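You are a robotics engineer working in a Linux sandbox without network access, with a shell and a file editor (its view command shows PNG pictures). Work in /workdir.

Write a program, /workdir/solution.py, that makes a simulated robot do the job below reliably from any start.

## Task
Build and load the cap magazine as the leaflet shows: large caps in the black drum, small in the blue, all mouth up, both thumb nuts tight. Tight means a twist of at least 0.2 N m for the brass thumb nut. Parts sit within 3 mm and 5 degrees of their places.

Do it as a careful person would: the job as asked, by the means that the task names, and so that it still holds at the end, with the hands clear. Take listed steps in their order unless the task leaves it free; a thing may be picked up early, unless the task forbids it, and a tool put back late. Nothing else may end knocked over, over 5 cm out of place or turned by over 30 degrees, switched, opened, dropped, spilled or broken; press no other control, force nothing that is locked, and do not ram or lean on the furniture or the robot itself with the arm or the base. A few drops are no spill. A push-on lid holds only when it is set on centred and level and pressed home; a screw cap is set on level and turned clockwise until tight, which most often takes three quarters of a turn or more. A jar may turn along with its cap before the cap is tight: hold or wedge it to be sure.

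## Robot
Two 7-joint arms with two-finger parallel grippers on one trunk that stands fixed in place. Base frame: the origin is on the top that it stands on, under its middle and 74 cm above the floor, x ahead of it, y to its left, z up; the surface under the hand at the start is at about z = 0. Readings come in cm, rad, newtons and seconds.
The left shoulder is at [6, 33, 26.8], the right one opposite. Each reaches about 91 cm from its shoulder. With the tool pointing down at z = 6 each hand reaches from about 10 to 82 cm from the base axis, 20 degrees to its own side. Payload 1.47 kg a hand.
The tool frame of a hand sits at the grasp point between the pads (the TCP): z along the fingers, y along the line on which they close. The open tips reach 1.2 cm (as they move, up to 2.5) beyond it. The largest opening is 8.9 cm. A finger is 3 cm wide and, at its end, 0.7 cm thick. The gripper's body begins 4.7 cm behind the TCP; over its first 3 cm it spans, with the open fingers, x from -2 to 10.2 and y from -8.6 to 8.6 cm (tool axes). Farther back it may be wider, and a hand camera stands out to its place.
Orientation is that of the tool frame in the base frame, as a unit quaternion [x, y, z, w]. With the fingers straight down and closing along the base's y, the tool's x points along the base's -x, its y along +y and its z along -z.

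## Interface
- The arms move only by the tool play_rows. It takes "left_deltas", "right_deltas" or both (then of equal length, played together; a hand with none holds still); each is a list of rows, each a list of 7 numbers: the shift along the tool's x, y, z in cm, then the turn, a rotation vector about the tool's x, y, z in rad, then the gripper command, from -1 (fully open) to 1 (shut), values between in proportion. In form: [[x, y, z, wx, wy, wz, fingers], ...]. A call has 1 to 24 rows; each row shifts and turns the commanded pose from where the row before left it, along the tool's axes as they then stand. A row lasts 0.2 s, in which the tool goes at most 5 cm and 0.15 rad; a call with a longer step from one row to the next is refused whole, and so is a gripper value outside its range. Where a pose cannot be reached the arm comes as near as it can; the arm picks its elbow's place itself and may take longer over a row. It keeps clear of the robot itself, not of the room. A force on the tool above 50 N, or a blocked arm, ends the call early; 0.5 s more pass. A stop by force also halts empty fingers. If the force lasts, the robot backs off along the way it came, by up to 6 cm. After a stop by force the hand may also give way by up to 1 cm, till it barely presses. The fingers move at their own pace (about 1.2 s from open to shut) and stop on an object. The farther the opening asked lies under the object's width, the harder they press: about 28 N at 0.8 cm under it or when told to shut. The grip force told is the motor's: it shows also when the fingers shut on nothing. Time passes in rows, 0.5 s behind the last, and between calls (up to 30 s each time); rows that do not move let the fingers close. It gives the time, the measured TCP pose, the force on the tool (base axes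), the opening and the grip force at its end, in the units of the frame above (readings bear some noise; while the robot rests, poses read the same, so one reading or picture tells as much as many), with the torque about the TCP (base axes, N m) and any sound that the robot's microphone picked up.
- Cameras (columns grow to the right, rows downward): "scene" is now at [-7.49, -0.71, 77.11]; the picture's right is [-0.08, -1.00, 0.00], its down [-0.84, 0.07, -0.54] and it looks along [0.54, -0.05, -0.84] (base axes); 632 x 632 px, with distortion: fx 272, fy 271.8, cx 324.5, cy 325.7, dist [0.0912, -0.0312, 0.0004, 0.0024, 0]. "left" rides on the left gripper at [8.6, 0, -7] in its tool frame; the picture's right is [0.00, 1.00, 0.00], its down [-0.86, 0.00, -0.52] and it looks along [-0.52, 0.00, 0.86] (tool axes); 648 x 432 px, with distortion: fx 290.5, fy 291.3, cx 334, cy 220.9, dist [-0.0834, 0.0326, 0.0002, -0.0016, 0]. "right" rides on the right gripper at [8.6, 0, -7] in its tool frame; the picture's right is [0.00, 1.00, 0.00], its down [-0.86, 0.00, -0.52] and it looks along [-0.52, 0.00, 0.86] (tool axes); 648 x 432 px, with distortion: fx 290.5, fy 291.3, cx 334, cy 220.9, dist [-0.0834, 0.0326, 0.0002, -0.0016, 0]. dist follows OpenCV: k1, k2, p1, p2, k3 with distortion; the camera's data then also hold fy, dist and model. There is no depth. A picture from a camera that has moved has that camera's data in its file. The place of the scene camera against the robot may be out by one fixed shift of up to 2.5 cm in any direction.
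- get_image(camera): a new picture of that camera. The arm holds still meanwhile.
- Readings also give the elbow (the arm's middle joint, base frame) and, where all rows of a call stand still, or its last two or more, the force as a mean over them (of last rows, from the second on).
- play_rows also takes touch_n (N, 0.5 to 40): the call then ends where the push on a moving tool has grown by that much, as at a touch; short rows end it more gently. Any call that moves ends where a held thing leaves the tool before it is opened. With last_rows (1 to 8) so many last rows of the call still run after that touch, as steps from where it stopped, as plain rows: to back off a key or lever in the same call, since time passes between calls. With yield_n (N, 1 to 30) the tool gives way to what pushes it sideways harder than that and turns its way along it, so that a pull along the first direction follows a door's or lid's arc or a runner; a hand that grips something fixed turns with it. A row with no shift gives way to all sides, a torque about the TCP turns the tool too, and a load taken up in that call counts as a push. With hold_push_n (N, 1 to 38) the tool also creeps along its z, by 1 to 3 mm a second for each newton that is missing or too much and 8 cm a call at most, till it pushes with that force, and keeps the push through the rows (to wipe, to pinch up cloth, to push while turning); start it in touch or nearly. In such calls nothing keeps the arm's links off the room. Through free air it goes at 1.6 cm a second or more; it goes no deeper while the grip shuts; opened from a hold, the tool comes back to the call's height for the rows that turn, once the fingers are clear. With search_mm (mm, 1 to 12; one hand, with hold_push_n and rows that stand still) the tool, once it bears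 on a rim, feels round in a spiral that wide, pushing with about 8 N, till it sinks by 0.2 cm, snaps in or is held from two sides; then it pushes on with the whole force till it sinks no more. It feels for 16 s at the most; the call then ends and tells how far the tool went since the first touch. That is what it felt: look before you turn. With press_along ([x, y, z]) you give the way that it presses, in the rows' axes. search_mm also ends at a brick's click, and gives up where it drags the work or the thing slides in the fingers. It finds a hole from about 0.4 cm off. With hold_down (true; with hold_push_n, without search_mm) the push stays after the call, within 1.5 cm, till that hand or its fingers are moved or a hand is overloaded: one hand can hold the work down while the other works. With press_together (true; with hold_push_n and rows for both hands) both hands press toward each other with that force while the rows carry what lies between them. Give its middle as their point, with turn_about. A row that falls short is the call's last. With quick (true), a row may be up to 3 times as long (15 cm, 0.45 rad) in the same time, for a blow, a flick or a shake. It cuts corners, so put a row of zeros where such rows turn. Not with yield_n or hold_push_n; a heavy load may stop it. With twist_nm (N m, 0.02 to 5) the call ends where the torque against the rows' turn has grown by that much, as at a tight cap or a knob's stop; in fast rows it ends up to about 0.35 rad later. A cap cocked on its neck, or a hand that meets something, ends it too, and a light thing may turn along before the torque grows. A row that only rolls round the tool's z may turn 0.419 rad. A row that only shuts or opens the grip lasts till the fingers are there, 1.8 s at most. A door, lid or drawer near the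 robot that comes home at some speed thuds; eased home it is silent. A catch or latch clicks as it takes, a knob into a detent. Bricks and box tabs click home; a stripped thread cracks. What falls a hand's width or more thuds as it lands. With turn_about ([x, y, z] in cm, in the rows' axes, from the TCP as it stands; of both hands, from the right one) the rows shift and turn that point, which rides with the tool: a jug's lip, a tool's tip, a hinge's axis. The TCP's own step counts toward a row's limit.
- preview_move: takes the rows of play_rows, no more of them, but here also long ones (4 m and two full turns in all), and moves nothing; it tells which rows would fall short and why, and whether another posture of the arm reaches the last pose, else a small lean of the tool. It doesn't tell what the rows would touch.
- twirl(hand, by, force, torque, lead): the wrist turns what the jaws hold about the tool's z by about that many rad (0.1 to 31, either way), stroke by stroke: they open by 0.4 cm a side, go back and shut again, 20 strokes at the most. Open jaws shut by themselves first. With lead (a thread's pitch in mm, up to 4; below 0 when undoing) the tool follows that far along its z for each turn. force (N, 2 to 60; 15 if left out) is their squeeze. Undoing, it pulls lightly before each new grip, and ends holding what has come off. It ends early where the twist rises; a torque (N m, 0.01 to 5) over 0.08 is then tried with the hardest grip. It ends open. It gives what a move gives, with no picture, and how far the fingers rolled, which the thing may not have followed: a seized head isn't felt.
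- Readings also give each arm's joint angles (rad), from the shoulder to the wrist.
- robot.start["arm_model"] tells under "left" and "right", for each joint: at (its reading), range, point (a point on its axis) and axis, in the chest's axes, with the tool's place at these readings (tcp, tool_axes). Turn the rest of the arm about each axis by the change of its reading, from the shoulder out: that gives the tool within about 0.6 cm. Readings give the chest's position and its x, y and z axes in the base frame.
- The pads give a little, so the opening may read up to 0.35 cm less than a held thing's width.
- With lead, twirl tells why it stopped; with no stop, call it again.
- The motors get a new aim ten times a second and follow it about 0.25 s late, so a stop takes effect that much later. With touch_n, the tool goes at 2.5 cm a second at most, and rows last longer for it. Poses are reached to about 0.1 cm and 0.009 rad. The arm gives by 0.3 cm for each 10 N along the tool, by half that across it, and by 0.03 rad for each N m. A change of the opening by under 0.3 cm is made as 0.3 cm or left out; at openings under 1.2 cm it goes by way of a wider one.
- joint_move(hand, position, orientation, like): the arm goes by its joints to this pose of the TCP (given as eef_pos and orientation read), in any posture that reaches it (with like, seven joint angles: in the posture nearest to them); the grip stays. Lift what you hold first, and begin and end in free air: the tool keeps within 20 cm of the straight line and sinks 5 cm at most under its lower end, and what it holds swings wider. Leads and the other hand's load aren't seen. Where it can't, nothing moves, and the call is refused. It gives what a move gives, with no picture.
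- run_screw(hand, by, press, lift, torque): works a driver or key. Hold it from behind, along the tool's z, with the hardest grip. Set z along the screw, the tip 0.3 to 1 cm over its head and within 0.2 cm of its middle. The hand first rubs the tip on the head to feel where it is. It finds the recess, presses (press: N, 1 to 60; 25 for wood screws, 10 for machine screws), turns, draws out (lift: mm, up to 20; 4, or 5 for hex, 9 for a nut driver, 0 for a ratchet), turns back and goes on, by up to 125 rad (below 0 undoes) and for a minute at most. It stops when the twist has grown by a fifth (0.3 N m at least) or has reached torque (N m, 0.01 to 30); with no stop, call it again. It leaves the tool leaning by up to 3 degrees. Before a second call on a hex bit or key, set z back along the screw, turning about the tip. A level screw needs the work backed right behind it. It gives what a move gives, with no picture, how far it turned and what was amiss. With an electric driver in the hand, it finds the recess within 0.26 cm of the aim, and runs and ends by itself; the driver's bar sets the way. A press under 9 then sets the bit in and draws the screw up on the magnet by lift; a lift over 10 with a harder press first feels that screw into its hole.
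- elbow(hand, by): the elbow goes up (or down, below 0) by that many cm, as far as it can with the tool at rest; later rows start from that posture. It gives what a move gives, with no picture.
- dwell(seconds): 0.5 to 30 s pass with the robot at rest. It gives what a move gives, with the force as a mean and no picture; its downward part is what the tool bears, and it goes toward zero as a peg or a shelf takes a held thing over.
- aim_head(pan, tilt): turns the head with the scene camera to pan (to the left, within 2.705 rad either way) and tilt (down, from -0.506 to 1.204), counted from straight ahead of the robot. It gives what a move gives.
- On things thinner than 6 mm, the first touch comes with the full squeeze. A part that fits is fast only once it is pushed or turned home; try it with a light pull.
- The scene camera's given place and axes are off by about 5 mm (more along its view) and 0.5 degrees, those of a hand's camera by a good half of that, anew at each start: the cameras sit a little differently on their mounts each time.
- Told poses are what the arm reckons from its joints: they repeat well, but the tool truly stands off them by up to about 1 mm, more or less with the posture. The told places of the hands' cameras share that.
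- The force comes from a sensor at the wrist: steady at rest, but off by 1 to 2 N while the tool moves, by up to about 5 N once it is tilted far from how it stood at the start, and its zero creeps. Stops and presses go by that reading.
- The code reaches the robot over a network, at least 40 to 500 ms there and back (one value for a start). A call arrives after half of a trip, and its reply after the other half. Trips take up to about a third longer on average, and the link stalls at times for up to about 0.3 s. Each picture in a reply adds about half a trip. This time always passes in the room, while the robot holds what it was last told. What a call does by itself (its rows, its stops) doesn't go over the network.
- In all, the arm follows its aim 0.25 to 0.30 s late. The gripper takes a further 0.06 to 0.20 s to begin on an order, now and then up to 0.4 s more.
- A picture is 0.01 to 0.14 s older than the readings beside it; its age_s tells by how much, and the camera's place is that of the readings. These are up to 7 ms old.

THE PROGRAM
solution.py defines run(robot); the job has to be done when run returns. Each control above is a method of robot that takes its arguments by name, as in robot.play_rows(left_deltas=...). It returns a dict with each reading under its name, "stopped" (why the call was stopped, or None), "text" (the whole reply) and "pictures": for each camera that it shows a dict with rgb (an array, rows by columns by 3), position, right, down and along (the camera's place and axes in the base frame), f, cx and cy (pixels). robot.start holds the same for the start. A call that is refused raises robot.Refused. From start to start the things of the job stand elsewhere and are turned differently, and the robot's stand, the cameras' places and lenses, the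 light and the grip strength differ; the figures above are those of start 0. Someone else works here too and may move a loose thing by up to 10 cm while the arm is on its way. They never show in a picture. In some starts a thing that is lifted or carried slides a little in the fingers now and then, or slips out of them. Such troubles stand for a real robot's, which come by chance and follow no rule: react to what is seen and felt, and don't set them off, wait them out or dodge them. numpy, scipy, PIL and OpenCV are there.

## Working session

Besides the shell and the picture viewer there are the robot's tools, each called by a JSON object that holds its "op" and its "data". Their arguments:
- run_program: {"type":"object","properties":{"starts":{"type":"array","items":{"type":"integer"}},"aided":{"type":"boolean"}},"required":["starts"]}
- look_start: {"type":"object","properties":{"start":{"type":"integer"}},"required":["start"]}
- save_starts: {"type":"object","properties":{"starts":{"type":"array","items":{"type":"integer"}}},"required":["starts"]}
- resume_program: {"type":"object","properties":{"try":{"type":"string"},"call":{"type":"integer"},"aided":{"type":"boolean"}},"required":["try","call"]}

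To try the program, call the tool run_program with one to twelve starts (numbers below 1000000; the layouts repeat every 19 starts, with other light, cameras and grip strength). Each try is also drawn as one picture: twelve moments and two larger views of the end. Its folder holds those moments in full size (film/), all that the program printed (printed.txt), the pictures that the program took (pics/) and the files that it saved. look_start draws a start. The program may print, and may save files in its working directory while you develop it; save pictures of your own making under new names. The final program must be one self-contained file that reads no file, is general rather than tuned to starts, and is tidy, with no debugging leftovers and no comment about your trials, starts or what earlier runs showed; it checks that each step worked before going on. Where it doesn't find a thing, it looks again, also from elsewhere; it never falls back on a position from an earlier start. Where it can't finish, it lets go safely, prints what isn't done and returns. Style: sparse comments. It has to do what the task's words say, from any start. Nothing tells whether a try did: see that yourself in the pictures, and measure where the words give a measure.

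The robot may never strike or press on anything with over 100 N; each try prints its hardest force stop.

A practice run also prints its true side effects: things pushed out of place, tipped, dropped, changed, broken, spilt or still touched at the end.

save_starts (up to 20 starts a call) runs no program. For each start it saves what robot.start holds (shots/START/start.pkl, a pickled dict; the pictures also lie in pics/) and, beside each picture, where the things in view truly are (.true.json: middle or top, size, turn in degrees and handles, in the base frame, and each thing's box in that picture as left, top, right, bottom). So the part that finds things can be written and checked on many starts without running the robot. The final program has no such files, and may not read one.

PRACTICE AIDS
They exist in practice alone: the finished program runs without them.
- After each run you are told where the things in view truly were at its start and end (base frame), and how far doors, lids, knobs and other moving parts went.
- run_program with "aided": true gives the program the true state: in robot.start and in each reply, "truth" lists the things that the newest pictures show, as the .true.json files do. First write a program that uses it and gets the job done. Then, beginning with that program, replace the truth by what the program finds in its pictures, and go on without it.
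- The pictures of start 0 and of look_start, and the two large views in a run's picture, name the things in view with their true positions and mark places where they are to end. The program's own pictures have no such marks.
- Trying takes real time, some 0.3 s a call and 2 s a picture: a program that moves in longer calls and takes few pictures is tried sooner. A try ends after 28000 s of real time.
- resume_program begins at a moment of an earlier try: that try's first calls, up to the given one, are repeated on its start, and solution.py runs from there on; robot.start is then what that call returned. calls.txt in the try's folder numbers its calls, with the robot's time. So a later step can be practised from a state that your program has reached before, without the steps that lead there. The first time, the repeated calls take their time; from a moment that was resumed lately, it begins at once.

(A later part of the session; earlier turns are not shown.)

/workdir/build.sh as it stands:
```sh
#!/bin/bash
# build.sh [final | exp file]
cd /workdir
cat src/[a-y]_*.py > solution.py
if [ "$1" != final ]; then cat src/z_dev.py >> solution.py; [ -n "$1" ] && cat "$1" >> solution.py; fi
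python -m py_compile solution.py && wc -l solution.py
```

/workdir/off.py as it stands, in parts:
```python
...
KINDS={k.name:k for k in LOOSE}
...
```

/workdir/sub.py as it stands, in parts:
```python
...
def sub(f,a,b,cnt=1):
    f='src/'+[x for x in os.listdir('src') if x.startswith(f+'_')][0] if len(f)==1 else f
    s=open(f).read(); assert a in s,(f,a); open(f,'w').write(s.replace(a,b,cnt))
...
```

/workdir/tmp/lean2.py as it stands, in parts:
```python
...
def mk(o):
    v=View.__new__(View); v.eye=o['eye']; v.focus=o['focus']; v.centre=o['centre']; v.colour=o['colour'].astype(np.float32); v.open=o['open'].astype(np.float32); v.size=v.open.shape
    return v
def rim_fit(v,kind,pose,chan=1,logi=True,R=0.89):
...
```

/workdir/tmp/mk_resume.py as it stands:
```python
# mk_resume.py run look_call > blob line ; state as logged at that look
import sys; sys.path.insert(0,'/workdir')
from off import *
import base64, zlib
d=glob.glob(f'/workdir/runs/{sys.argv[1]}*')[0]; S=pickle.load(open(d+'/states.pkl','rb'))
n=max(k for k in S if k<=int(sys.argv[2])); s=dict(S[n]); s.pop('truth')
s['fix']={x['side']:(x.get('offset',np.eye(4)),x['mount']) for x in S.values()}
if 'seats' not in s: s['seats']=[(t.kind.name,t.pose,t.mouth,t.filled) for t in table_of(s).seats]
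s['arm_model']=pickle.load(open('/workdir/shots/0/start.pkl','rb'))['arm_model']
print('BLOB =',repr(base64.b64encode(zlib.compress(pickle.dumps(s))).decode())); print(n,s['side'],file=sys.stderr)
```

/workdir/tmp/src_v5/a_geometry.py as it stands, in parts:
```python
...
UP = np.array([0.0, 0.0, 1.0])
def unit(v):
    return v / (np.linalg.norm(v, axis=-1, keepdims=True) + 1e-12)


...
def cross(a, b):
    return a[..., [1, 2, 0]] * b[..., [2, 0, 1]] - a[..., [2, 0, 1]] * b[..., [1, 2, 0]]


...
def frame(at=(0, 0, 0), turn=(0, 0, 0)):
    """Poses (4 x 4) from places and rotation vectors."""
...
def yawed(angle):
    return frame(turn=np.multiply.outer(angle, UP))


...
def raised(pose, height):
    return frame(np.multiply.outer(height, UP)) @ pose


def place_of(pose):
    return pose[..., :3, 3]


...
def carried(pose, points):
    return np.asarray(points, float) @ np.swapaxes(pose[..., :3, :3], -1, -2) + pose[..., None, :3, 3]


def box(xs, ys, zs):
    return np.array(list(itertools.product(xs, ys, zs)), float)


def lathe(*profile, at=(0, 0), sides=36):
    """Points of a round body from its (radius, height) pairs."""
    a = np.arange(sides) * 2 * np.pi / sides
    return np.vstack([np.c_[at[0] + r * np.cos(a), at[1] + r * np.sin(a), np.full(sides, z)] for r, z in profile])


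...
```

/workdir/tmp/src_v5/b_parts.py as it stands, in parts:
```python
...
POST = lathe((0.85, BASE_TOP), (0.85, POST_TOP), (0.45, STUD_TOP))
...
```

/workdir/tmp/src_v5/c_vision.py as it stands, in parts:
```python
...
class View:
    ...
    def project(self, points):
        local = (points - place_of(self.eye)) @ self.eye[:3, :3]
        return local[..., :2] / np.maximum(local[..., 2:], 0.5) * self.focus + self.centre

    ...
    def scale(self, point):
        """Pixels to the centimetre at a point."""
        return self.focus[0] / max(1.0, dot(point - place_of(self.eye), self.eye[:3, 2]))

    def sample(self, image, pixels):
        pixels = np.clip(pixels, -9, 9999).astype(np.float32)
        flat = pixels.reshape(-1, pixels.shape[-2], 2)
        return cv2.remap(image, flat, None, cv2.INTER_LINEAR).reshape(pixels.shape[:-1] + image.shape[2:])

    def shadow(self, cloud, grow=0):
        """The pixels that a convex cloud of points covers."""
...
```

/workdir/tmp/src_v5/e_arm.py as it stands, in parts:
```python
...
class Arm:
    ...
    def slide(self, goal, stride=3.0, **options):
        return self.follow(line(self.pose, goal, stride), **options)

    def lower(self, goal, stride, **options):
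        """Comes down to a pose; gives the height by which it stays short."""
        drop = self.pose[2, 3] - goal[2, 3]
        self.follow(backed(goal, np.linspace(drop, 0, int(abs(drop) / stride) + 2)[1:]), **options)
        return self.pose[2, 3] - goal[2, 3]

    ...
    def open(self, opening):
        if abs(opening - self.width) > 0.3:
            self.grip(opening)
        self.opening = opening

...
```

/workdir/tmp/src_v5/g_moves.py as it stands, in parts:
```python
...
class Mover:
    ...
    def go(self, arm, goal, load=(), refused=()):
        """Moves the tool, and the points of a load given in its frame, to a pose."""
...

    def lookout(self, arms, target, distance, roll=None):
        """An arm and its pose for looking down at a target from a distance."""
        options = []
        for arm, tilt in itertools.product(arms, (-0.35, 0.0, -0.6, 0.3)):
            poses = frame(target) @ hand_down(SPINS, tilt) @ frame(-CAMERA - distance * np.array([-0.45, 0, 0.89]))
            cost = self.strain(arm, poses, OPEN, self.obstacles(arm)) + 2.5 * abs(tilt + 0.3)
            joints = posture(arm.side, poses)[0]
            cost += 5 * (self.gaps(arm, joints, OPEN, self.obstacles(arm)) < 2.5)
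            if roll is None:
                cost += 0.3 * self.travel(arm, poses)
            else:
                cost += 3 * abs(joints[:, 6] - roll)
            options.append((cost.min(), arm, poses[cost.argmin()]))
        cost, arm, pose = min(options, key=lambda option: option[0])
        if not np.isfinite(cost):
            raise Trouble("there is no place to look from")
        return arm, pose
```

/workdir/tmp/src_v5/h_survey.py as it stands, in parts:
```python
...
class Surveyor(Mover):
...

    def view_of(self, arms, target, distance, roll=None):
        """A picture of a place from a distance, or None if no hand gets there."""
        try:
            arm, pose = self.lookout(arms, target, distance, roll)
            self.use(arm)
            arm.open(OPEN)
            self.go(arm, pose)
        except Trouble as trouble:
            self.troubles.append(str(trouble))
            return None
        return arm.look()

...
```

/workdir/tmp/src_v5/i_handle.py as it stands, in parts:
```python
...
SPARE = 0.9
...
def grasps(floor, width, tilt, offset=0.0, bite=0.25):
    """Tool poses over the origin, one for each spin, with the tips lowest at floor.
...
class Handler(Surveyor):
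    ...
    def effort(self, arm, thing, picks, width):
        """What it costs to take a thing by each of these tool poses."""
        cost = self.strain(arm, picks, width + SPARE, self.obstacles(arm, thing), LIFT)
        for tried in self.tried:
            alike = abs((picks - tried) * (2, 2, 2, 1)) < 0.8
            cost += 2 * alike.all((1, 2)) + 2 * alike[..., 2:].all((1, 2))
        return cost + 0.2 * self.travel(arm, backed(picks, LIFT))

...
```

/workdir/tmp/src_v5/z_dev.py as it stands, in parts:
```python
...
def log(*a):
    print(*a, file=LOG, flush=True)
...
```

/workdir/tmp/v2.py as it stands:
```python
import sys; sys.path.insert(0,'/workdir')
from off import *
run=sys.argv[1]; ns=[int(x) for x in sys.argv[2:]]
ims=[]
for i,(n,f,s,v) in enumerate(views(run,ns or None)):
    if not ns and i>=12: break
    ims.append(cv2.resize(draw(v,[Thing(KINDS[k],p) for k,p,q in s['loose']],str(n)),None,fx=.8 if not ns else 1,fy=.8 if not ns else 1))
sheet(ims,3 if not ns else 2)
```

View /workdir/tmp/a.png

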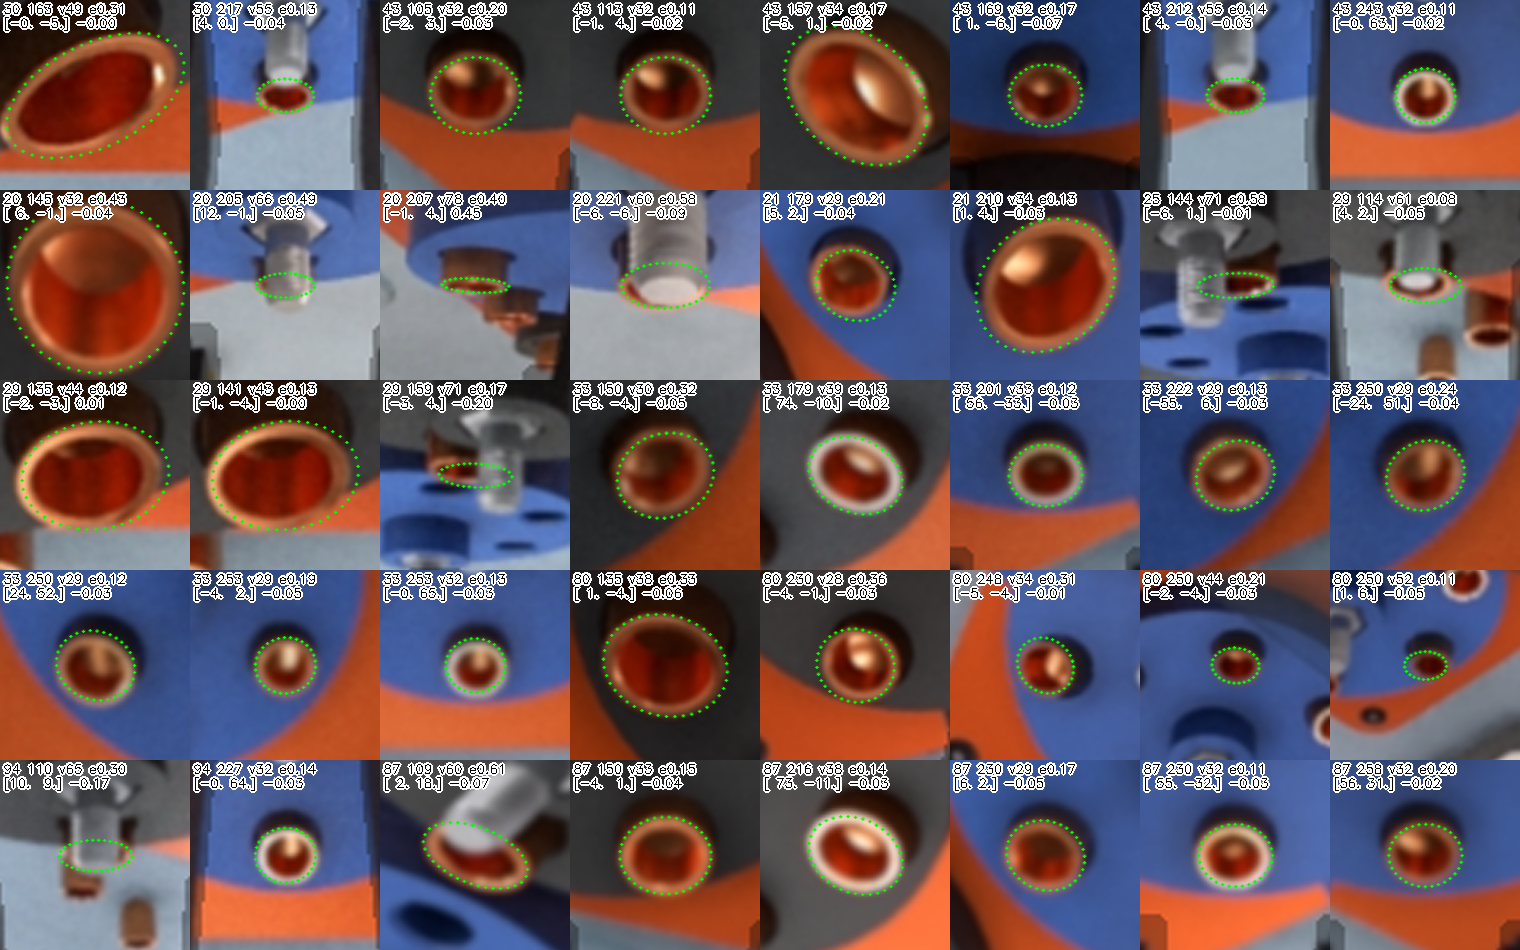

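```bash
cd /workdir; cat tmp/mk.sh; cat tmp/drop_body.py; cat sub.py; cat tmp/mock.py
```

```text
mk () {  # mk RUN CALL "body"
 ( python tmp/mk_resume.py $1 $2; cat tmp/drop_body.py; echo "def body(job):"; echo "    S = job.table.seats"; echo "    $3"; echo "def run(robot):"; echo "    harness(robot, body, BLOB)" ) > tmp/e_res.py; ./build.sh tmp/e_res.py
}
def with_drops(job, script):
    """script: {kind: [(dx,dy,dz), ...]} in bench axes; drops the load there in place of mounting it"""
    push = job.push_home
    def hook(arm, seat, end):
        if not script.get(seat.kind) or (arm.pose @ job.load.pose)[2, 3] < job.hover(seat) - 0.4:
            return push(arm, seat, end)
        off = job.table.bench[:3, :3] @ script[seat.kind].pop(0)
        if np.linalg.norm(off) > 0: arm.slide(frame(off) @ arm.pose, 2.0)
        arm.grip(arm.width + 1.6); arm.follow(np.array([arm.pose] * 4)); job.retreat = arm.pose
        arm.call('get_image', camera=arm.side) if False else None
        log('  DROPPING', seat.kind.name, off); job.load = None; job.table.doubt(place_of(arm.pose), 14)
        raise Trouble('scripted drop')
    job.push_home = hook
def torque_curve(job, seat):
    arm = job.active
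    pose = raised(frame(place_of(seat.pose)), 3.2) @ hand_down(yaw_of(arm.pose))
    pose = min((pose @ yawed(a) for a in SPINS), key=lambda p: abs(posture(arm.side, p)[0][6]))
    arm.open(4.0); job.go(arm, raised(pose, 4.5)); arm.lower(pose, 0.5, touch_n=5); arm.grip(0.0)
    def show(tag): log('   ', tag, 'yaw %.1f' % np.degrees(yaw_of(arm.pose)), 'torque', arm.readings[arm.side + '_wrist_torque'], 'gf', arm.readings[arm.side + '_gripper_force'])
    show('gripped')
    for i in range(8):
        arm.call('play_rows', **{arm.side + '_deltas': [[0, 0, 0, 0, 0, 0.012, 1]]}); show('tighten')
        if abs(arm.readings[arm.side + '_wrist_torque'][2]) > 0.3: break
    for i in range(22):
        arm.call('play_rows', **{arm.side + '_deltas': [[0, 0, 0, 0, 0, -0.015 if i < 12 else -0.06, 1]]}); show('undo')
    arm.grip(4.0); job.retreat = raised(arm.pose, 5); job.back_off(arm)
def invert(job, seat):
    """has the program turn a nut over, by telling it the wrong way up"""
    G = globals(); old = G['refine']; FLIP = frame((0, 0, NUT.height)) @ pitched(np.pi)
    G['refine'] = lambda v, t: (lambda p, s: (p @ FLIP, s))(*old(v, t))
    choose = job.choose
    def pick(seat):
        t = min(job.table.like(NUT), key=lambda t: (t.upright, apart(t.pose, job.active.pose)))
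        if t.upright: t.pose = t.pose @ FLIP
        return t, job.plan(t, seat)
    job.choose = pick
    for i in range(2):
        try: job.advance(seat)
        except Trouble as e: log('  invert trouble', e); job.tidy()
    G['refine'] = old; job.choose = choose
    log('  INVERTED', [(t.middle, t.pose[2, 2]) for t in job.table.like(NUT)])
    t = min(job.table.like(NUT), key=lambda t: apart(t.pose, job.active.pose))
    job.table.loose = [x for x in job.table.loose if x.kind is not NUT] + [Thing(NUT, frame(t.middle * (1, 1, 0)))]
import os; os.chdir('/workdir')
def sub(f,a,b,cnt=1):
    f='src/'+[x for x in os.listdir('src') if x.startswith(f+'_')][0] if len(f)==1 else f
    s=open(f).read(); assert a in s,(f,a); open(f,'w').write(s.replace(a,b,cnt))
def cut(f,a,b,new):
    """replace from the start of a up to the start of b"""
    f='src/'+[x for x in os.listdir('src') if x.startswith(f+'_')][0] if len(f)==1 else f
    s=open(f).read(); i=s.index(a); j=s.index(b,i+1) if b else len(s); open(f,'w').write(s[:i]+new+s[j:])
# kinematic mock: python tmp/mock.py layouts(comma) [drop probability] [seed] [v]
import sys, pickle, glob, time, traceback, io, os
import numpy as np
G={}
for f in sorted(glob.glob('/workdir/src/[a-y]_*.py')): exec(compile(open(f).read(),f,'exec'),G)
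globals().update({k:v for k,v in G.items() if not k.startswith('__')})
np.set_printoptions(precision=2,suppress=True,linewidth=170)
L=pickle.load(open('/workdir/tmp/layouts.pkl','rb')); KINDS={k.name:k for k in LOOSE}
V=len(sys.argv)>4
def say(*a):
    if V: print(*a)
GRAY=np.full((432,648,3),(120,130,135),np.uint8)
class Robot:
    class Refused(Exception): pass
    def __init__(s,n,p,seed):
        st=pickle.load(open(f'/workdir/shots/{n}/start.pkl','rb')); st.pop('pictures',None)
        s.start=st; s.p=p; s.rng=np.random.default_rng(seed+100*n); s.t=0; s.calls=0
        s.kin={h:Arm(s,h,{}) for h in SHOULDERS}
        s.q={h:np.array(st[h+'_joint angles']) for h in SHOULDERS}; s.w={h:8.8 for h in SHOULDERS}
        s.world=Table(L[n]['bench'],L[n]['leaflet']); s.world.loose=[Thing(KINDS[k],P.copy()) for k,P in L[n]['things']]; s.world.lay_out(1)
        s.held=None; s.events=[]; s.mingap=9; s.cpu=time.process_time(); s.think=0
    def tool(s,h): return s.kin[h].chain(s.q[h])[2]
    def reply(s,stopped=None,**more):
        out=dict(stopped=stopped,time_s=s.t,**more); s.calls+=1; s.t+=0.5
        for h in SHOULDERS:
            T=s.tool(h); out.update({h+'_eef_pos':place_of(T).tolist(),h+'_orientation':Rotation.from_matrix(T[:3,:3]).as_quat().tolist(),h+'_width':s.w[h],h+'_joint angles':s.q[h].tolist()})
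        s.cpu=time.process_time(); return out
    def enter(s): s.think+=time.process_time()-s.cpu
    def check(s,h,path):
        o='left' if h=='right' else 'right'
        ob=np.array([(x,y,0,0,0,r,z-r,z+r) for x,y,z,r in s.kin[o].balls(s.q[o],8.8) if r>1.5])
        g=Mover.gaps(s.kin[h],path,s.w[h],np.vstack([s.world.obstacles(),ob])).min()
        if g<-0.12 and s.held is None or g<-0.5: s.events.append(f'COLLISION {g:.2f} {h} at {place_of(s.tool(h))}'); say(s.events[-1])
    def settle(s,th,fell=False):
        for seat in s.world.seats:
            if seat.kind is th.kind and not seat.filled and apart(seat.pose,th.pose)<.25 and th.pose[2,3]<seat.mouth and th.upright: seat.filled=True; return
        c=th.middle; k=th.kind
        if fell: c=c+np.r_[s.rng.normal(0,1.2,2),0]
        how=s.rng.integers(3) if fell and k is NUT else -1
        if how==2: th.pose=frame(th.middle)@pitched(np.pi)@frame((0,0,-.9))
        if how==0: th.pose=frame(th.middle)@frame((0,0,-.9))
        if fell and k in CAPS or how==1 or abs(th.pose[2,2])<.5:
            hd=s.rng.uniform(0,7) if fell else np.arctan2(th.pose[1,2],th.pose[0,2]); P=frame((0,0,k.radius))@yawed(hd)@pitched(np.pi/2)@frame((0,0,-k.height/2))
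        elif th.pose[2,2]>0: P=yawed(yaw_of(th.pose))
        else: P=frame((0,0,k.height))@pitched(np.pi)
        for i in range(300):
            at=c*(1,1,0)+np.r_[s.rng.normal(0,.05*i,2),0]; pts=carried(frame(at)@P,k.shell)
            if beside(pts,s.world.obstacles()).min()>(.05 if fell else -.1): th.pose=frame(at)@P; break
            if k in CAPS and beside(at,prisms_of(BASE,s.world.bench))<0 and beside(pts,[p for m in s.world.mounted for p in prisms_of(m.kind,m.pose)]+[(*place_of(p)[:2],0,0,0,.8,0,0) for p in s.world.posts]).min()>0.05:
                th.pose=frame(at+1.4*UP)@P; break
        if not fell and i>0: s.events.append(f'bad set-down {k.name}')
        s.world.loose.append(th)
    def fingers(s,h,g):
        want=4.44*(1-g)-.04; T=s.tool(h)
        if s.held and s.held[0]==h:
            if want>s.w[h]+.1: th=s.held[1]; th.pose=T@s.held[2]; s.held=None; s.settle(th); s.w[h]=want; s.t+=.5
            return
        if want<s.w[h]-.1:
            for th in s.world.loose:
                m=carried(np.linalg.inv(T),[th.middle])[0]
                if abs(m[0])<2.3 and abs(m[1])<.5 and -1<m[2]<3.6:
                    wd=th.kind.height if abs(dot(th.pose[:3,2],T[:3,1]))>.7 else th.kind.width
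                    if want<wd: s.world.loose.remove(th); s.held=(h,th,np.linalg.inv(T)@th.pose); s.w[h]=wd-.03; s.t+=.7; s.fuse=s.rng.integers(2,14) if s.rng.random()<s.p and th.kind.name in os.environ.get('ONLY',th.kind.name) else -1; return
        s.t+=abs(want-s.w[h])/7; s.w[h]=want
    def slip(s,h):
        if s.held and s.held[0]==h:
            s.fuse-=1
            if s.fuse==0:
                th=s.held[1]; th.pose=s.tool(h)@s.held[2]; s.held=None; s.settle(th,True); s.w[h]=th.kind.width-.9; s.events.append('drop '+th.kind.name); say('   DROP',th.kind.name,th.middle); return True
    def play_rows(s,left_deltas=None,right_deltas=None,**o):
        s.enter(); h='left' if left_deltas else 'right'; rows=np.array(left_deltas or right_deltas)
        if len(rows)>24 or np.linalg.norm(rows[:,:3],axis=1).max()>5 or np.linalg.norm(rows[:,3:6],axis=1).max()>.15: raise s.Refused('row too long')
        T=s.tool(h); path=[]; stopped=None
        for r in rows:
            s.fingers(h,r[6]); new=T@frame(r[:3],r[3:6]); s.t+=max(.2,np.linalg.norm(r[:3])/2.5*('touch_n' in o))
            if 'touch_n' in o and s.held and Thing(s.held[1].kind,new@s.held[2]).bottom<-.12: stopped='force on the tool changed'; break
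            q=s.kin[h].track(s.q[h],np.concatenate([line(T,new,1.0),[new]]))
            if q is None: s.events.append(f'SHORT {h} {place_of(new)}'); say(s.events[-1]); break
            s.q[h]=q[-1]; T=new; path.append(q[-1])
            if np.linalg.norm(r[:3])>.3 and s.slip(h): stopped='the held thing left the tool'; break
        if path: s.check(h,np.array(path))
        return s.reply(stopped)
    def joint_move(s,hand,position,orientation,like):
        s.enter(); goal=frame(position,Rotation.from_quat(orientation).as_rotvec()); q=s.kin[hand].track(np.array(like),[goal]*4)
        if q is None or s.rng.random()<.03: raise s.Refused('no way')
        if s.table_known: s.check(hand,np.linspace(s.q[hand],q[-1],20))
        s.t+=1+abs(q[-1]-s.q[hand]).max(); s.q[hand]=q[-1]; return s.reply()
    table_known=False
    def preview_move(s,**k): s.t+=.4; return dict(text='ok')
    def twirl(s,hand,by,**o):
        s.enter(); T=s.tool(hand); s.q[hand]=s.kin[hand].track(s.q[hand],[raised(T,4.6-(T@s.held[2])[2,3])]*3)[-1]
        s.fingers(hand,.07); s.t+=130; return s.reply('the twist at the wrist rose')
    def get_image(s,camera):
        s.enter(); E=s.tool(camera)@frame(CAMERA); R=E[:3,:3]; s.t+=.3
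        return s.reply(pictures={camera:dict(rgb=GRAY,f=290.,fy=290.,cx=330.,cy=220.,dist=[0]*5,position=place_of(E),right=R@(0,1,0),down=R@unit(np.array((-.86,0,-.52))),along=R@unit(np.array((-.52,0,.86))))})
R=None
def visible(view,t):
    ray=t.middle-place_of(view.eye)
    return np.linalg.norm(ray)<52 and ray@view.eye[:3,2]>3 and view.sample(view.open,view.project(carried(t.pose,t.kind.body))).mean()>.6
G['find_things']=lambda view,kinds,floor:[Thing(t.kind,t.pose.copy(),.6) for t in R.world.loose if t.kind in kinds and visible(view,t) and floor(view.project(t.middle)) is not None and (floor(view.project(t.middle))>0)!=t.on_table]
def fake_refine(view,thing):
    c=[t for t in R.world.loose if t.kind is thing.kind and np.linalg.norm(t.middle-thing.middle)<.3]
    return (c[0].pose.copy(),.8) if c else (thing.pose,.1)
G['gleams']=lambda *a:False
G['find_leaning']=lambda views,kind,near:next((Thing(kind,t.pose.copy(),.7) for t in R.world.loose if t.kind is kind),Thing(kind,frame(near),0))
G['refine']=fake_refine; G['fit_held']=lambda v,k,p:p
G['sits']=lambda v,seat,*a:any(s.filled and s.kind is seat.kind and apart(s.pose,seat.pose)<.1 for s in R.world.seats)
View.discount=lambda s,o:None
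Table.is_gone=staticmethod(lambda view,t:visible(view,t) and not any(x.kind is t.kind and np.linalg.norm(x.middle-t.middle)<.5 for x in R.world.loose))
def fb(s): R.table_known=True; return Table(R.world.bench,R.world.bench@R.world.leaflet)
Surveyor.find_bench=fb; Surveyor.read_labels=lambda s,v:1
View.fit=lambda s,pose,*a,**k:(pose,.9,1)
G['find_screws']=lambda v,b:[(i,p) for i,p in enumerate(carried(b,SCREWS))]
G['calibrate']=lambda sights,b:(b,{h:(np.eye(4),np.eye(4)) for h in SHOULDERS},.1)
def trace(cls,name,f):
    old=getattr(cls,name)
    def g(*a,**k):
        r=old(*a,**k); f(r,*a); return r
    setattr(cls,name,g)
PL=[]
trace(Handler,'take',lambda r,j,th,*a:(PL.append((r.cost,th.kind.name,r.end is None)),say(f't={R.t:.0f} take',th.kind.name,th.middle,r.arm.side,f'cost {r.cost:.1f} tilt {np.degrees(np.arccos(min(1,-r.grasp[2,2]))):.0f}','RESCUE %.1f'%r.width if r.end is None else '')))
_init=Trouble.__init__
def ti(s,m): _init(s,m); say('   trouble:',m)
Trouble.__init__=ti
def one(n,p,seed):
    global R
    R=Robot(n,p,seed); job=Assembler(R); PL.clear(); t0=time.time()
    try: job.work()
    except Trouble as e: job.troubles.append('FATAL '+str(e))
    except Exception: traceback.print_exc()
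    job.withdraw()
    import collections
    print(n,'OK  ' if all(s.filled for s in R.world.seats) else 'FAIL '+str([s.kind.name for s in R.world.seats if not s.filled][:1]),f't={R.t:.0f} think={R.think:.0f} calls={R.calls} takes={len(PL)} rescues={sum(p[2] for p in PL)} maxcost={max([p[0] for p in PL] or [0]):.1f}',dict(collections.Counter(t[:50] for t in job.troubles if 'left the tool' not in t)),[e for e in R.events if not e.startswith('drop')][:4],'drops',sum(e.startswith('drop') for e in R.events),flush=True)
    return job
if __name__=='__main__':
    ns=range(19) if sys.argv[1]=='all' else [int(x) for x in sys.argv[1].split(',')]
    for n in ns: one(n,float(sys.argv[2]) if len(sys.argv)>2 else 0,int(sys.argv[3]) if len(sys.argv)>3 else 0)
```

```bash
cd /workdir; python - <<'E'
from sub import *
sub('g','def lookout(self, arms, target, distance, roll=None):','def lookout(self, arms, target, distance, roll, slant):')
sub('g','2.5 * abs(tilt + 0.3)','2.5 * abs(tilt - slant)')
sub('h','def view_of(self, arms, target, distance, roll=None):','def view_of(self, arms, target, distance, roll=None, slant=-0.3):')
sub('h','self.lookout(arms, target, distance, roll)','self.lookout(arms, target, distance, roll, slant)')
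E
cat >> tmp/drop_body.py <<'E'
def nudge(job, seat, direction, amount):
    arm = job.active; k = seat.kind
    picks = (frame(place_of(seat.pose)) @ yawed(direction) @ grasps(k.height - 0.35, k.width, 0.0))[[6, 18]]
    cost = job.effort(arm, seat, picks, k.width)
    if not np.isfinite(cost).any(): return
    g = picks[cost.argmin()]
    arm.open(k.width + SPARE); job.go(arm, raised(g, 2.5)); arm.lower(g, 0.5, touch_n=5)
    d = np.array([np.cos(direction), np.sin(direction), 0])
    arm.slide(frame(d * (0.45 + amount)) @ g, 0.25, touch_n=4); arm.slide(g, 0.5); arm.slide(raised(g, 4.5), 2)
def survey_leans(job):
    for drum in job.table.seats[:2]:
        for roll in (-2.1, 0, 2.1):
            job.view_of([job.active], place_of(drum.pose) + 2.2 * UP, 15, roll, 0.3)
            log('  tilts', [(t['centre'], t['tilt']) for t in job.robot.truth if t['tilt']])
def lean_trial(job):
    rng = np.random.default_rng(1)
    survey_leans(job)
    for amounts in ((0.12, 0.25), (0.2, 0.4)):
        for seat in job.table.seats[2:14]:
            if rng.random() < 0.75:
                d, a = rng.uniform(0, 6.28), rng.uniform(*amounts); log('  nudge', place_of(seat.pose), round(np.degrees(d)), round(a, 2)); nudge(job, seat, d, a)
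        survey_leans(job)
E
cat tmp/mk_resume.py; source tmp/mk.sh; mk 026_start30 245 "lean_trial(job)"; grep -n get_image runs/026_start30/calls.txt | sed -n 50,58p; ls runs/026_start30/pics | grep png | sed -n 52,62p
```

```text
# mk_resume.py run look_call > blob line ; state as logged at that look
import sys; sys.path.insert(0,'/workdir')
from off import *
import base64, zlib
d=glob.glob(f'/workdir/runs/{sys.argv[1]}*')[0]; S=pickle.load(open(d+'/states.pkl','rb'))
n=max(k for k in S if k<=int(sys.argv[2])); s=dict(S[n]); s.pop('truth')
s['fix']={x['side']:(x.get('offset',np.eye(4)),x['mount']) for x in S.values()}
if 'seats' not in s: s['seats']=[(t.kind.name,t.pose,t.mouth,t.filled) for t in table_of(s).seats]
s['arm_model']=pickle.load(open('/workdir/shots/0/start.pkl','rb'))['arm_model']
print('BLOB =',repr(base64.b64encode(zlib.compress(pickle.dumps(s))).decode())); print(n,s['side'],file=sys.stderr)
2012 solution.py
231:231 319.1 s get_image
233:233 321.3 s get_image
240:240 330.3 s get_image
245:245 335.7 s get_image
248:248 339.4 s get_image
251:251 343.5 s get_image
258:258 351.6 s get_image
263:263 357.5 s get_image
266:266 360.8 s get_image
259_right.png
264_right.png
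266_right.png
274_right.png
279_right.png
282_right.png
286_right.png
293_right.png
298_right.png
301_right.png
309_right.png245 right
```

{"op": "resume_program", "data": {"try": "026_start30", "call": 245, "aided": true}}

```text
start 30: the program ran to its end; ended at 510 s after 109 calls; force stops 0; side effects: none; picture: runs/027_start30/film.png
truly, at the start (base frame, cm): black drum middle [47.9, 20.6, 1.3], turned -6.0 degrees; large weld cap middle [42.9, 11.7, 1.0], turned 11.0 degrees; large weld cap middle [20.4, 1.6, 1.0], turned -6.0 degrees; large weld cap middle [13.0, -2.8, 1.0], turned -96.0 degrees; large weld cap middle [20.0, 19.8, 1.0], turned -11.0 degrees; large weld cap middle [36.1, 22.2, 1.0], turned 180.0 degrees; large weld cap middle [20.7, 8.5, 1.0], turned 174.0 degrees; blue drum middle [51.9, -27.7, 1.3], turned -152.0 degrees; small weld cap middle [23.9, -16.4, 0.8], turned -146.0 degrees; small weld cap middle [26.8, 6.9, 0.8], turned 128.0 degrees; small weld cap middle [24.4, -12.0, 0.8], turned -24.0 degrees; small weld cap middle [14.7, -13.1, 0.8], turned -11.0 degrees; small weld cap middle [37.2, -25.0, 0.8], turned 143.0 degrees; small weld cap middle [25.8, -38.6, 0.8], turned -57.0 degrees; clear cover middle [49.5, -2.8, 1.6], turned -77.0 degrees; brass thumb nut middle [14.4, -19.9, 0.9], turned 108.0 degrees
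truly, at the end (base frame, cm): black drum middle [35.0, 2.6, 2.7], turned -29.0 degrees; large weld cap middle [38.2, 0.8, 2.7], turned 14.0 degrees; large weld cap middle [35.0, -1.0, 2.7], turned -30.0 degrees; large weld cap middle [35.0, 6.1, 2.7], turned -120.0 degrees; large weld cap middle [31.8, 4.3, 2.7], turned -74.0 degrees; large weld cap middle [38.1, 4.4, 2.7], turned 165.0 degrees; large weld cap middle [31.9, 0.7, 2.7], turned 176.0 degrees; blue drum middle [35.0, -8.6, 2.7], turned -90.0 degrees; small weld cap middle [31.8, -6.8, 2.7], turned -153.0 degrees; small weld cap middle [34.9, -5.0, 2.7], turned 44.0 degrees; small weld cap middle [38.1, -6.7, 2.7], turned -25.0 degrees; small weld cap middle [38.1, -10.4, 2.7], turned -67.0 degrees; small weld cap middle [31.9, -10.4, 2.7], turned 179.0 degrees; small weld cap middle [35.0, -12.2, 2.7], turned 34.0 degrees; clear cover middle [49.5, -2.8, 1.6], turned -77.0 degrees; brass thumb nut middle [14.4, -19.9, 0.9], turned 108.0 degrees
Not mounted: cover, thumb nut, thumb nut. Last trouble: .
t 509.5 troubles {}
```

```bash
cd /workdir; grep -v "^\[" runs/027_start30/log.txt | cut -c1-260; grep "joint_move" runs/027_start30/log.txt | head -8 | cut -c1-120; python tmp/v2.py 027_start30 $(grep picture runs/027_start30/log.txt | sed 's/\[\([0-9]*\)\].*/\1/' | tail -6 | head -4)
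```

```text
  tilts [([35.0, 6.2, 2.7], 6), ([35.0, -5.0, 2.8], 8)]
  tilts [([35.0, 6.2, 2.7], 6), ([35.0, -5.0, 2.8], 8)]
  tilts [([35.0, 6.2, 2.7], 6), ([35.0, -5.0, 2.8], 8)]
  tilts [([35.0, 6.2, 2.7], 6), ([35.0, -5.0, 2.8], 8)]
  tilts [([35.0, 6.2, 2.7], 6), ([35.0, -5.0, 2.8], 8)]
  tilts [([35.0, 6.2, 2.7], 6), ([35.0, -5.0, 2.8], 8)]
  nudge [35.03 -0.98  1.7 ] 342 0.14
  nudge [31.91  0.81  1.7 ] 152 0.23
  nudge [38.14  4.42  1.7 ] 198 0.12
  nudge [35.02  6.22  1.7 ] 119 0.22
  nudge [35.03 -4.98  1.9 ] 163 0.14
  nudge [38.15 -6.78  1.9 ] 73 0.15
  nudge [ 38.16 -10.38   1.9 ] 175 0.25
  nudge [ 35.04 -12.18   1.9 ] 195 0.16
  tilts [([35.0, 6.2, 2.7], 4)]
  tilts [([35.0, 6.2, 2.7], 4)]
  tilts [([35.0, 6.2, 2.7], 4)]
  tilts [([35.0, 6.2, 2.7], 4)]
  tilts [([35.0, 6.2, 2.7], 4)]
  tilts [([35.0, 6.2, 2.7], 4)]
  nudge [35.03 -0.98  1.7 ] 349 0.3
  nudge [38.14  0.82  1.7 ] 224 0.36
  nudge [31.91  0.81  1.7 ] 330 0.21
  nudge [38.14  4.42  1.7 ] 165 0.21
  nudge [31.91  4.41  1.7 ] 307 0.32
  nudge [35.02  6.22  1.7 ] 302 0.3
  nudge [35.03 -4.98  1.9 ] 271 0.23
  nudge [31.92 -6.79  1.9 ] 283 0.24
  nudge [ 31.92 -10.39   1.9 ] 29 0.37
  tilts [([35.0, -1.0, 2.7], 3)]
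  tilts [([35.0, -1.0, 2.7], 3)]
  tilts [([35.0, -1.0, 2.7], 3)]
  tilts [([35.0, -1.0, 2.7], 3)]
  tilts [([35.0, -1.0, 2.7], 3)]
  tilts [([35.0, -1.0, 2.7], 3)]
[2] t=340.3 joint_move r n=0  [35.04  2.63 10.18] yaw 15.2 tilt 17.2 w=8.83 gf=0.1 F=[-0.2, -0.3, 0.0] q=[0.8, 0.1, 0.1,
[4] t=343.8 joint_move r n=0  [35.17  2.64 10.21] yaw -135.0 tilt 17.3 w=8.83 gf=0.1 F=[0.2, 0.0, -0.5] q=[0.9, 0.4, -0.
[6] t=347.1 joint_move r n=0  [35.16  2.5  10.19] yaw 90.0 tilt 17.2 w=8.83 gf=0.0 F=[-0.1, 0.6, -0.2] q=[0.9, 0.1, -0.1
[8] t=352.6 joint_move r n=0  [34.95 -8.61 10.21] yaw 0.1 tilt 17.4 w=8.83 gf=0.1 F=[0.0, 0.1, -0.3] q=[0.8, -0.2, -0.1,
[10] t=355.7 joint_move r n=0  [35.23 -8.51 10.19] yaw -135.0 tilt 17.3 w=8.83 gf=0.1 F=[0.1, -0.5, 0.0] q=[0.7, 0.1, -0
[12] t=359.2 joint_move r n=0  [35.07 -8.69 10.25] yaw 74.7 tilt 17.4 w=8.83 gf=0.1 F=[-0.6, 0.2, 0.2] q=[0.6, -0.2, 0.1
[15] t=362.5 joint_move r n=0  [35.11 -1.02  8.35] yaw 71.8 tilt 0.1 w=2.53 gf=0.0 F=[-0.1, 0.1, -0.2] q=[0.8, 0.1, 0.0,
[20] t=371.8 joint_move r n=0  [32.03  0.84  8.36] yaw -117.7 tilt 0.2 w=2.53 gf=0.0 F=[0.0, 0.1, -0.2] q=[0.8, 0.1, 0.1
```

View /workdir/tmp/a.png

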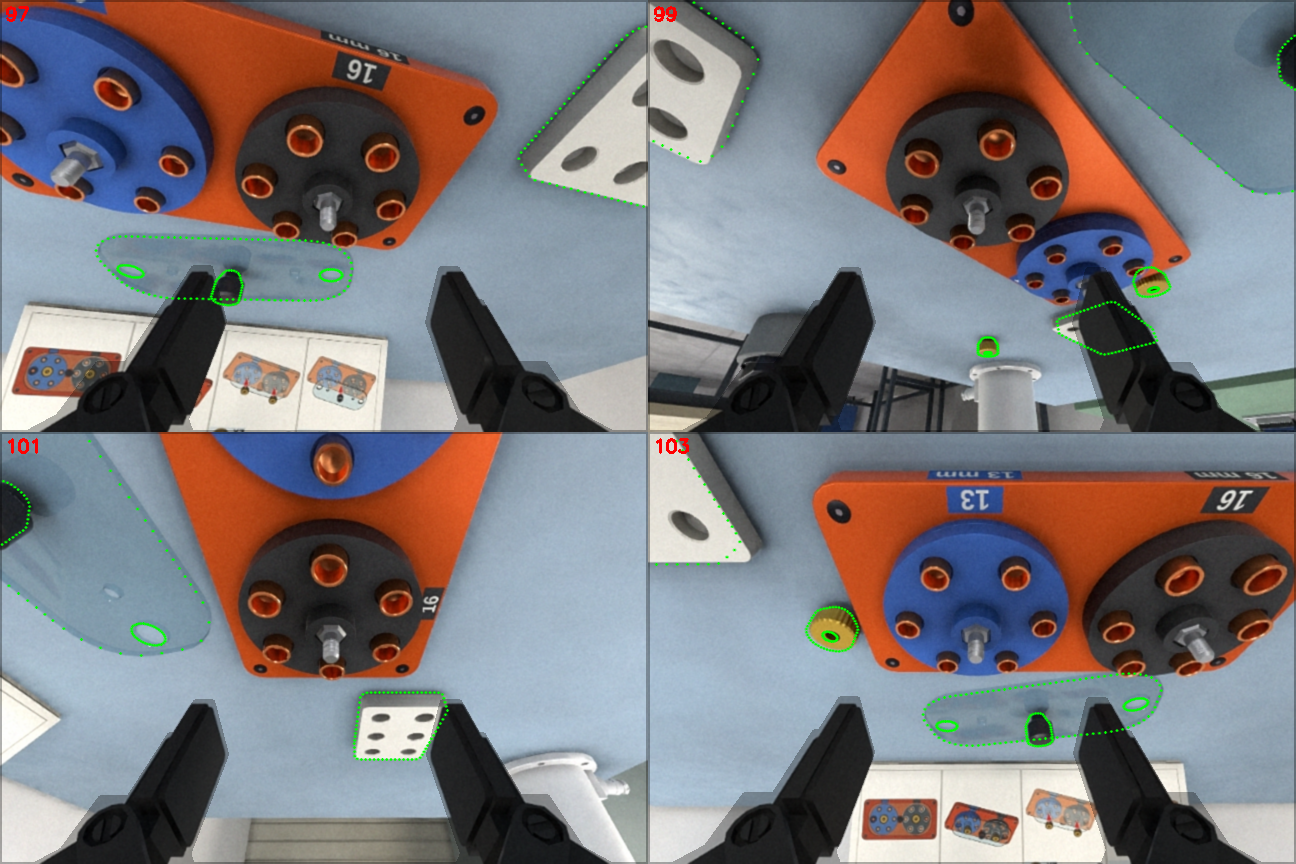

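```bash
cd /workdir; python tmp/lean1.py 026_start30 026_start43 026_start20 026_start21 026_start25 026_start29 026_start33 024_start80 024_start94 024_start87 027_start30 026_start34 026_start32 026_start26
cat > tmp/lean4.py <<'E'
import sys; sys.path.insert(0,'/workdir/tmp')
from lean2 import *
GRID=np.array(list(itertools.product((0,-1,1),repeat=4)))
def fit_rim(v,kind,pose,power=0.5,w0=0.16,sat=None,chan=0,scale=0.98):
    mouth=place_of(pose)+kind.height*UP
    ring=lathe((0.89*scale*kind.radius,0),sides=48)
    img=np.exp(power*v.colour[...,chan]) if power else v.colour[...,chan].copy()
    w=max(1.3,w0*kind.radius*v.scale(mouth))
    def pix(x): return v.project(carried(frame(mouth+x[...,:2]@np.eye(3)[:2],cross(UP,x[...,2:4]@np.eye(3)[:2])),ring))
    def score(xs,x,w):
        p=pix(x); n=unit(np.roll(p,-1,0)-np.roll(p,1,0))[:,::-1]*(w,-w); p=pix(xs)
        r=v.sample(img,p)-(v.sample(img,p+n)+v.sample(img,p-n))/2
        if sat: r=r/(v.sample(img,p)*sat+1e-6) if False else np.sign(r)*abs(r)**sat
        return r.mean(-1)
    st=np.arange(-0.4,0.41,0.05); xs=np.c_[box(st,st,(0,)),np.zeros(len(st)**2)]
    x=xs[score(xs,np.zeros(4),w).argmax()]
    for size in 0.75**np.arange(12):
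        xs=x+size*GRID*(0.03,0.03,0.09,0.09); sc=score(xs,x,w); x=xs[sc.argmax()]
    return x,sc.max()/v.sample(img,pix(x)).mean()
def occluded(v,o):
    k=KINDS[o['kind']]; post=o['pose']@frame((-3.6,0,0)); post[2,3]=0
    sh=v.shadow(carried(post,POST),2); p=v.project(carried(o['pose'],lathe((k.radius,k.height))))
    return v.sample(sh.astype(np.float32),p).mean()>0.03
if __name__=='__main__':
  sel=[]
  for o in D:
    v=mk(o); k=KINDS[o['kind']]; top=carried(o['pose'],[(0,0,k.height)])[0]; d=unit(place_of(v.eye)-top); ang=np.degrees(np.arccos(d[2]))
    if not o['cov'] and 30<ang<62 and 14<v.scale(top)<25 and not occluded(v,o): sel.append((o,v,k,ang,unit(d*(1,1,0))))
  print(len(sel))
  def lsq(v,k,p):
    x,e=rim_fit(v,k,p,chan=0,logi=False); return np.r_[0,0,np.cross((x[0],x[1],0),UP)[:2]],e
  from functools import partial as P
  for name,f in [('lsq',lsq),('p1',P(fit_rim,power=1)),('p.5',P(fit_rim)),('log',P(fit_rim,power=0)),('p1 sat.5',P(fit_rim,power=1,sat=.5)),('p2',P(fit_rim,power=2)),('p2 sat.5',P(fit_rim,power=2,sat=.5)),('p1 w.22',P(fit_rim,power=1,w0=.22)),('p1 green',P(fit_rim,power=1,chan=1))]:
    R=[]
    for o,v,k,ang,h in sel:
        x,e=f(v,k,o['pose']); lean=np.degrees(np.r_[x[2:4],0])
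        R.append((o['tilt'],ang,lean@h,lean@np.cross(UP,h),np.linalg.norm(lean),e))
    R=np.array(R); s=name.ljust(9)
    for a,b in ((30,37),(37,47),(47,62)):
        m=(R[:,0]==0)&(R[:,1]>=a)&(R[:,1]<b); s+=f' | {m.sum()} med {np.median(R[m,2:4],0)} q50/90/99 {np.percentile(R[m,4],(50,90,99)).round(1)}'
    m=R[:,0]>3; print(s,'| tilted err',np.percentile(R[m,4]-R[m,0],(0,10,50,90,100)).round(1),flush=True)
E
time python tmp/lean4.py
```

```text
1749 [1643   22    8   19    5    4   11    1   13    3    0    0    0    0    3    6   11]
550
lsq       | 177 med [ 0.5  -0.07] q50/90/99 [ 1.2  3.4 64.4] | 169 med [ 0.29 -0.06] q50/90/99 [ 1.   2.6 26.5] | 163 med [-0.21  0.02] q50/90/99 [1.2 2.3 3.5] | tilted err [-1.   0.3  0.9  2.7  3.2]
p1        | 177 med [ 0.59 -0.12] q50/90/99 [1.3 2.8 5.5] | 169 med [ 0.35 -0.08] q50/90/99 [1.1 2.5 3.4] | 163 med [-0.35 -0.21] q50/90/99 [1.1 2.1 3.3] | tilted err [-1.1 -0.3  0.4  1.5  2.9]
p.5       | 177 med [ 1.38 -0.22] q50/90/99 [1.9 3.3 4.7] | 169 med [0.96 0.09] q50/90/99 [1.4 2.8 3.6] | 163 med [-0.22 -0.16] q50/90/99 [1.  2.  3.2] | tilted err [-1.2 -0.5  0.6  2.2  3.6]
log       | 177 med [ 2.62 -0.22] q50/90/99 [3.  4.9 6.6] | 169 med [1.75 0.1 ] q50/90/99 [2.1 3.7 4.9] | 163 med [-0.06 -0.11] q50/90/99 [1.1 2.2 3.3] | tilted err [-1.  -0.7  0.4  4.5  5. ]
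p1 sat.5  | 177 med [ 0.66 -0.28] q50/90/99 [1.3 3.2 6.1] | 169 med [ 0.42 -0.05] q50/90/99 [1.1 2.3 3.6] | 163 med [-0.21 -0.13] q50/90/99 [1.1 2.1 3.5] | tilted err [-0.9 -0.2  0.4  1.2  3.1]
p2        | 177 med [-0.26 -0.09] q50/90/99 [1.2 3.8 7.9] | 169 med [-0.24 -0.09] q50/90/99 [1.2 3.1 5. ] | 163 med [-0.43 -0.27] q50/90/99 [1.2 2.3 3.9] | tilted err [-1.2 -0.7  0.3  0.9  1.6]
p2 sat.5  | 177 med [-0.21 -0.09] q50/90/99 [1.3 4.8 9.1] | 169 med [-0.21 -0.09] q50/90/99 [1.1 3.  5.2] | 163 med [-0.37 -0.15] q50/90/99 [1.2 2.3 4. ] | tilted err [-1.5 -0.5  0.1  1.   2.1]
p1 w.22   | 177 med [-0.15 -0.17] q50/90/99 [1.4 3.7 6.3] | 169 med [-0.11 -0.09] q50/90/99 [1.2 3.1 5.2] | 163 med [-0.17 -0.18] q50/90/99 [1.2 2.3 4. ] | tilted err [-1.  -0.3  0.4  1.   1.6]
p1 green  | 177 med [ 1.11 -0.2 ] q50/90/99 [1.6 3.  6. ] | 169 med [0.59 0.1 ] q50/90/99 [1.1 2.4 3.3] | 163 med [-0.18 -0.11] q50/90/99 [1.1 2.2 3.4] | tilted err [-0.7 -0.4  0.2  1.7  3.4]
real	2m18.872s
user	2m9.576s
sys	0m6.231s
```

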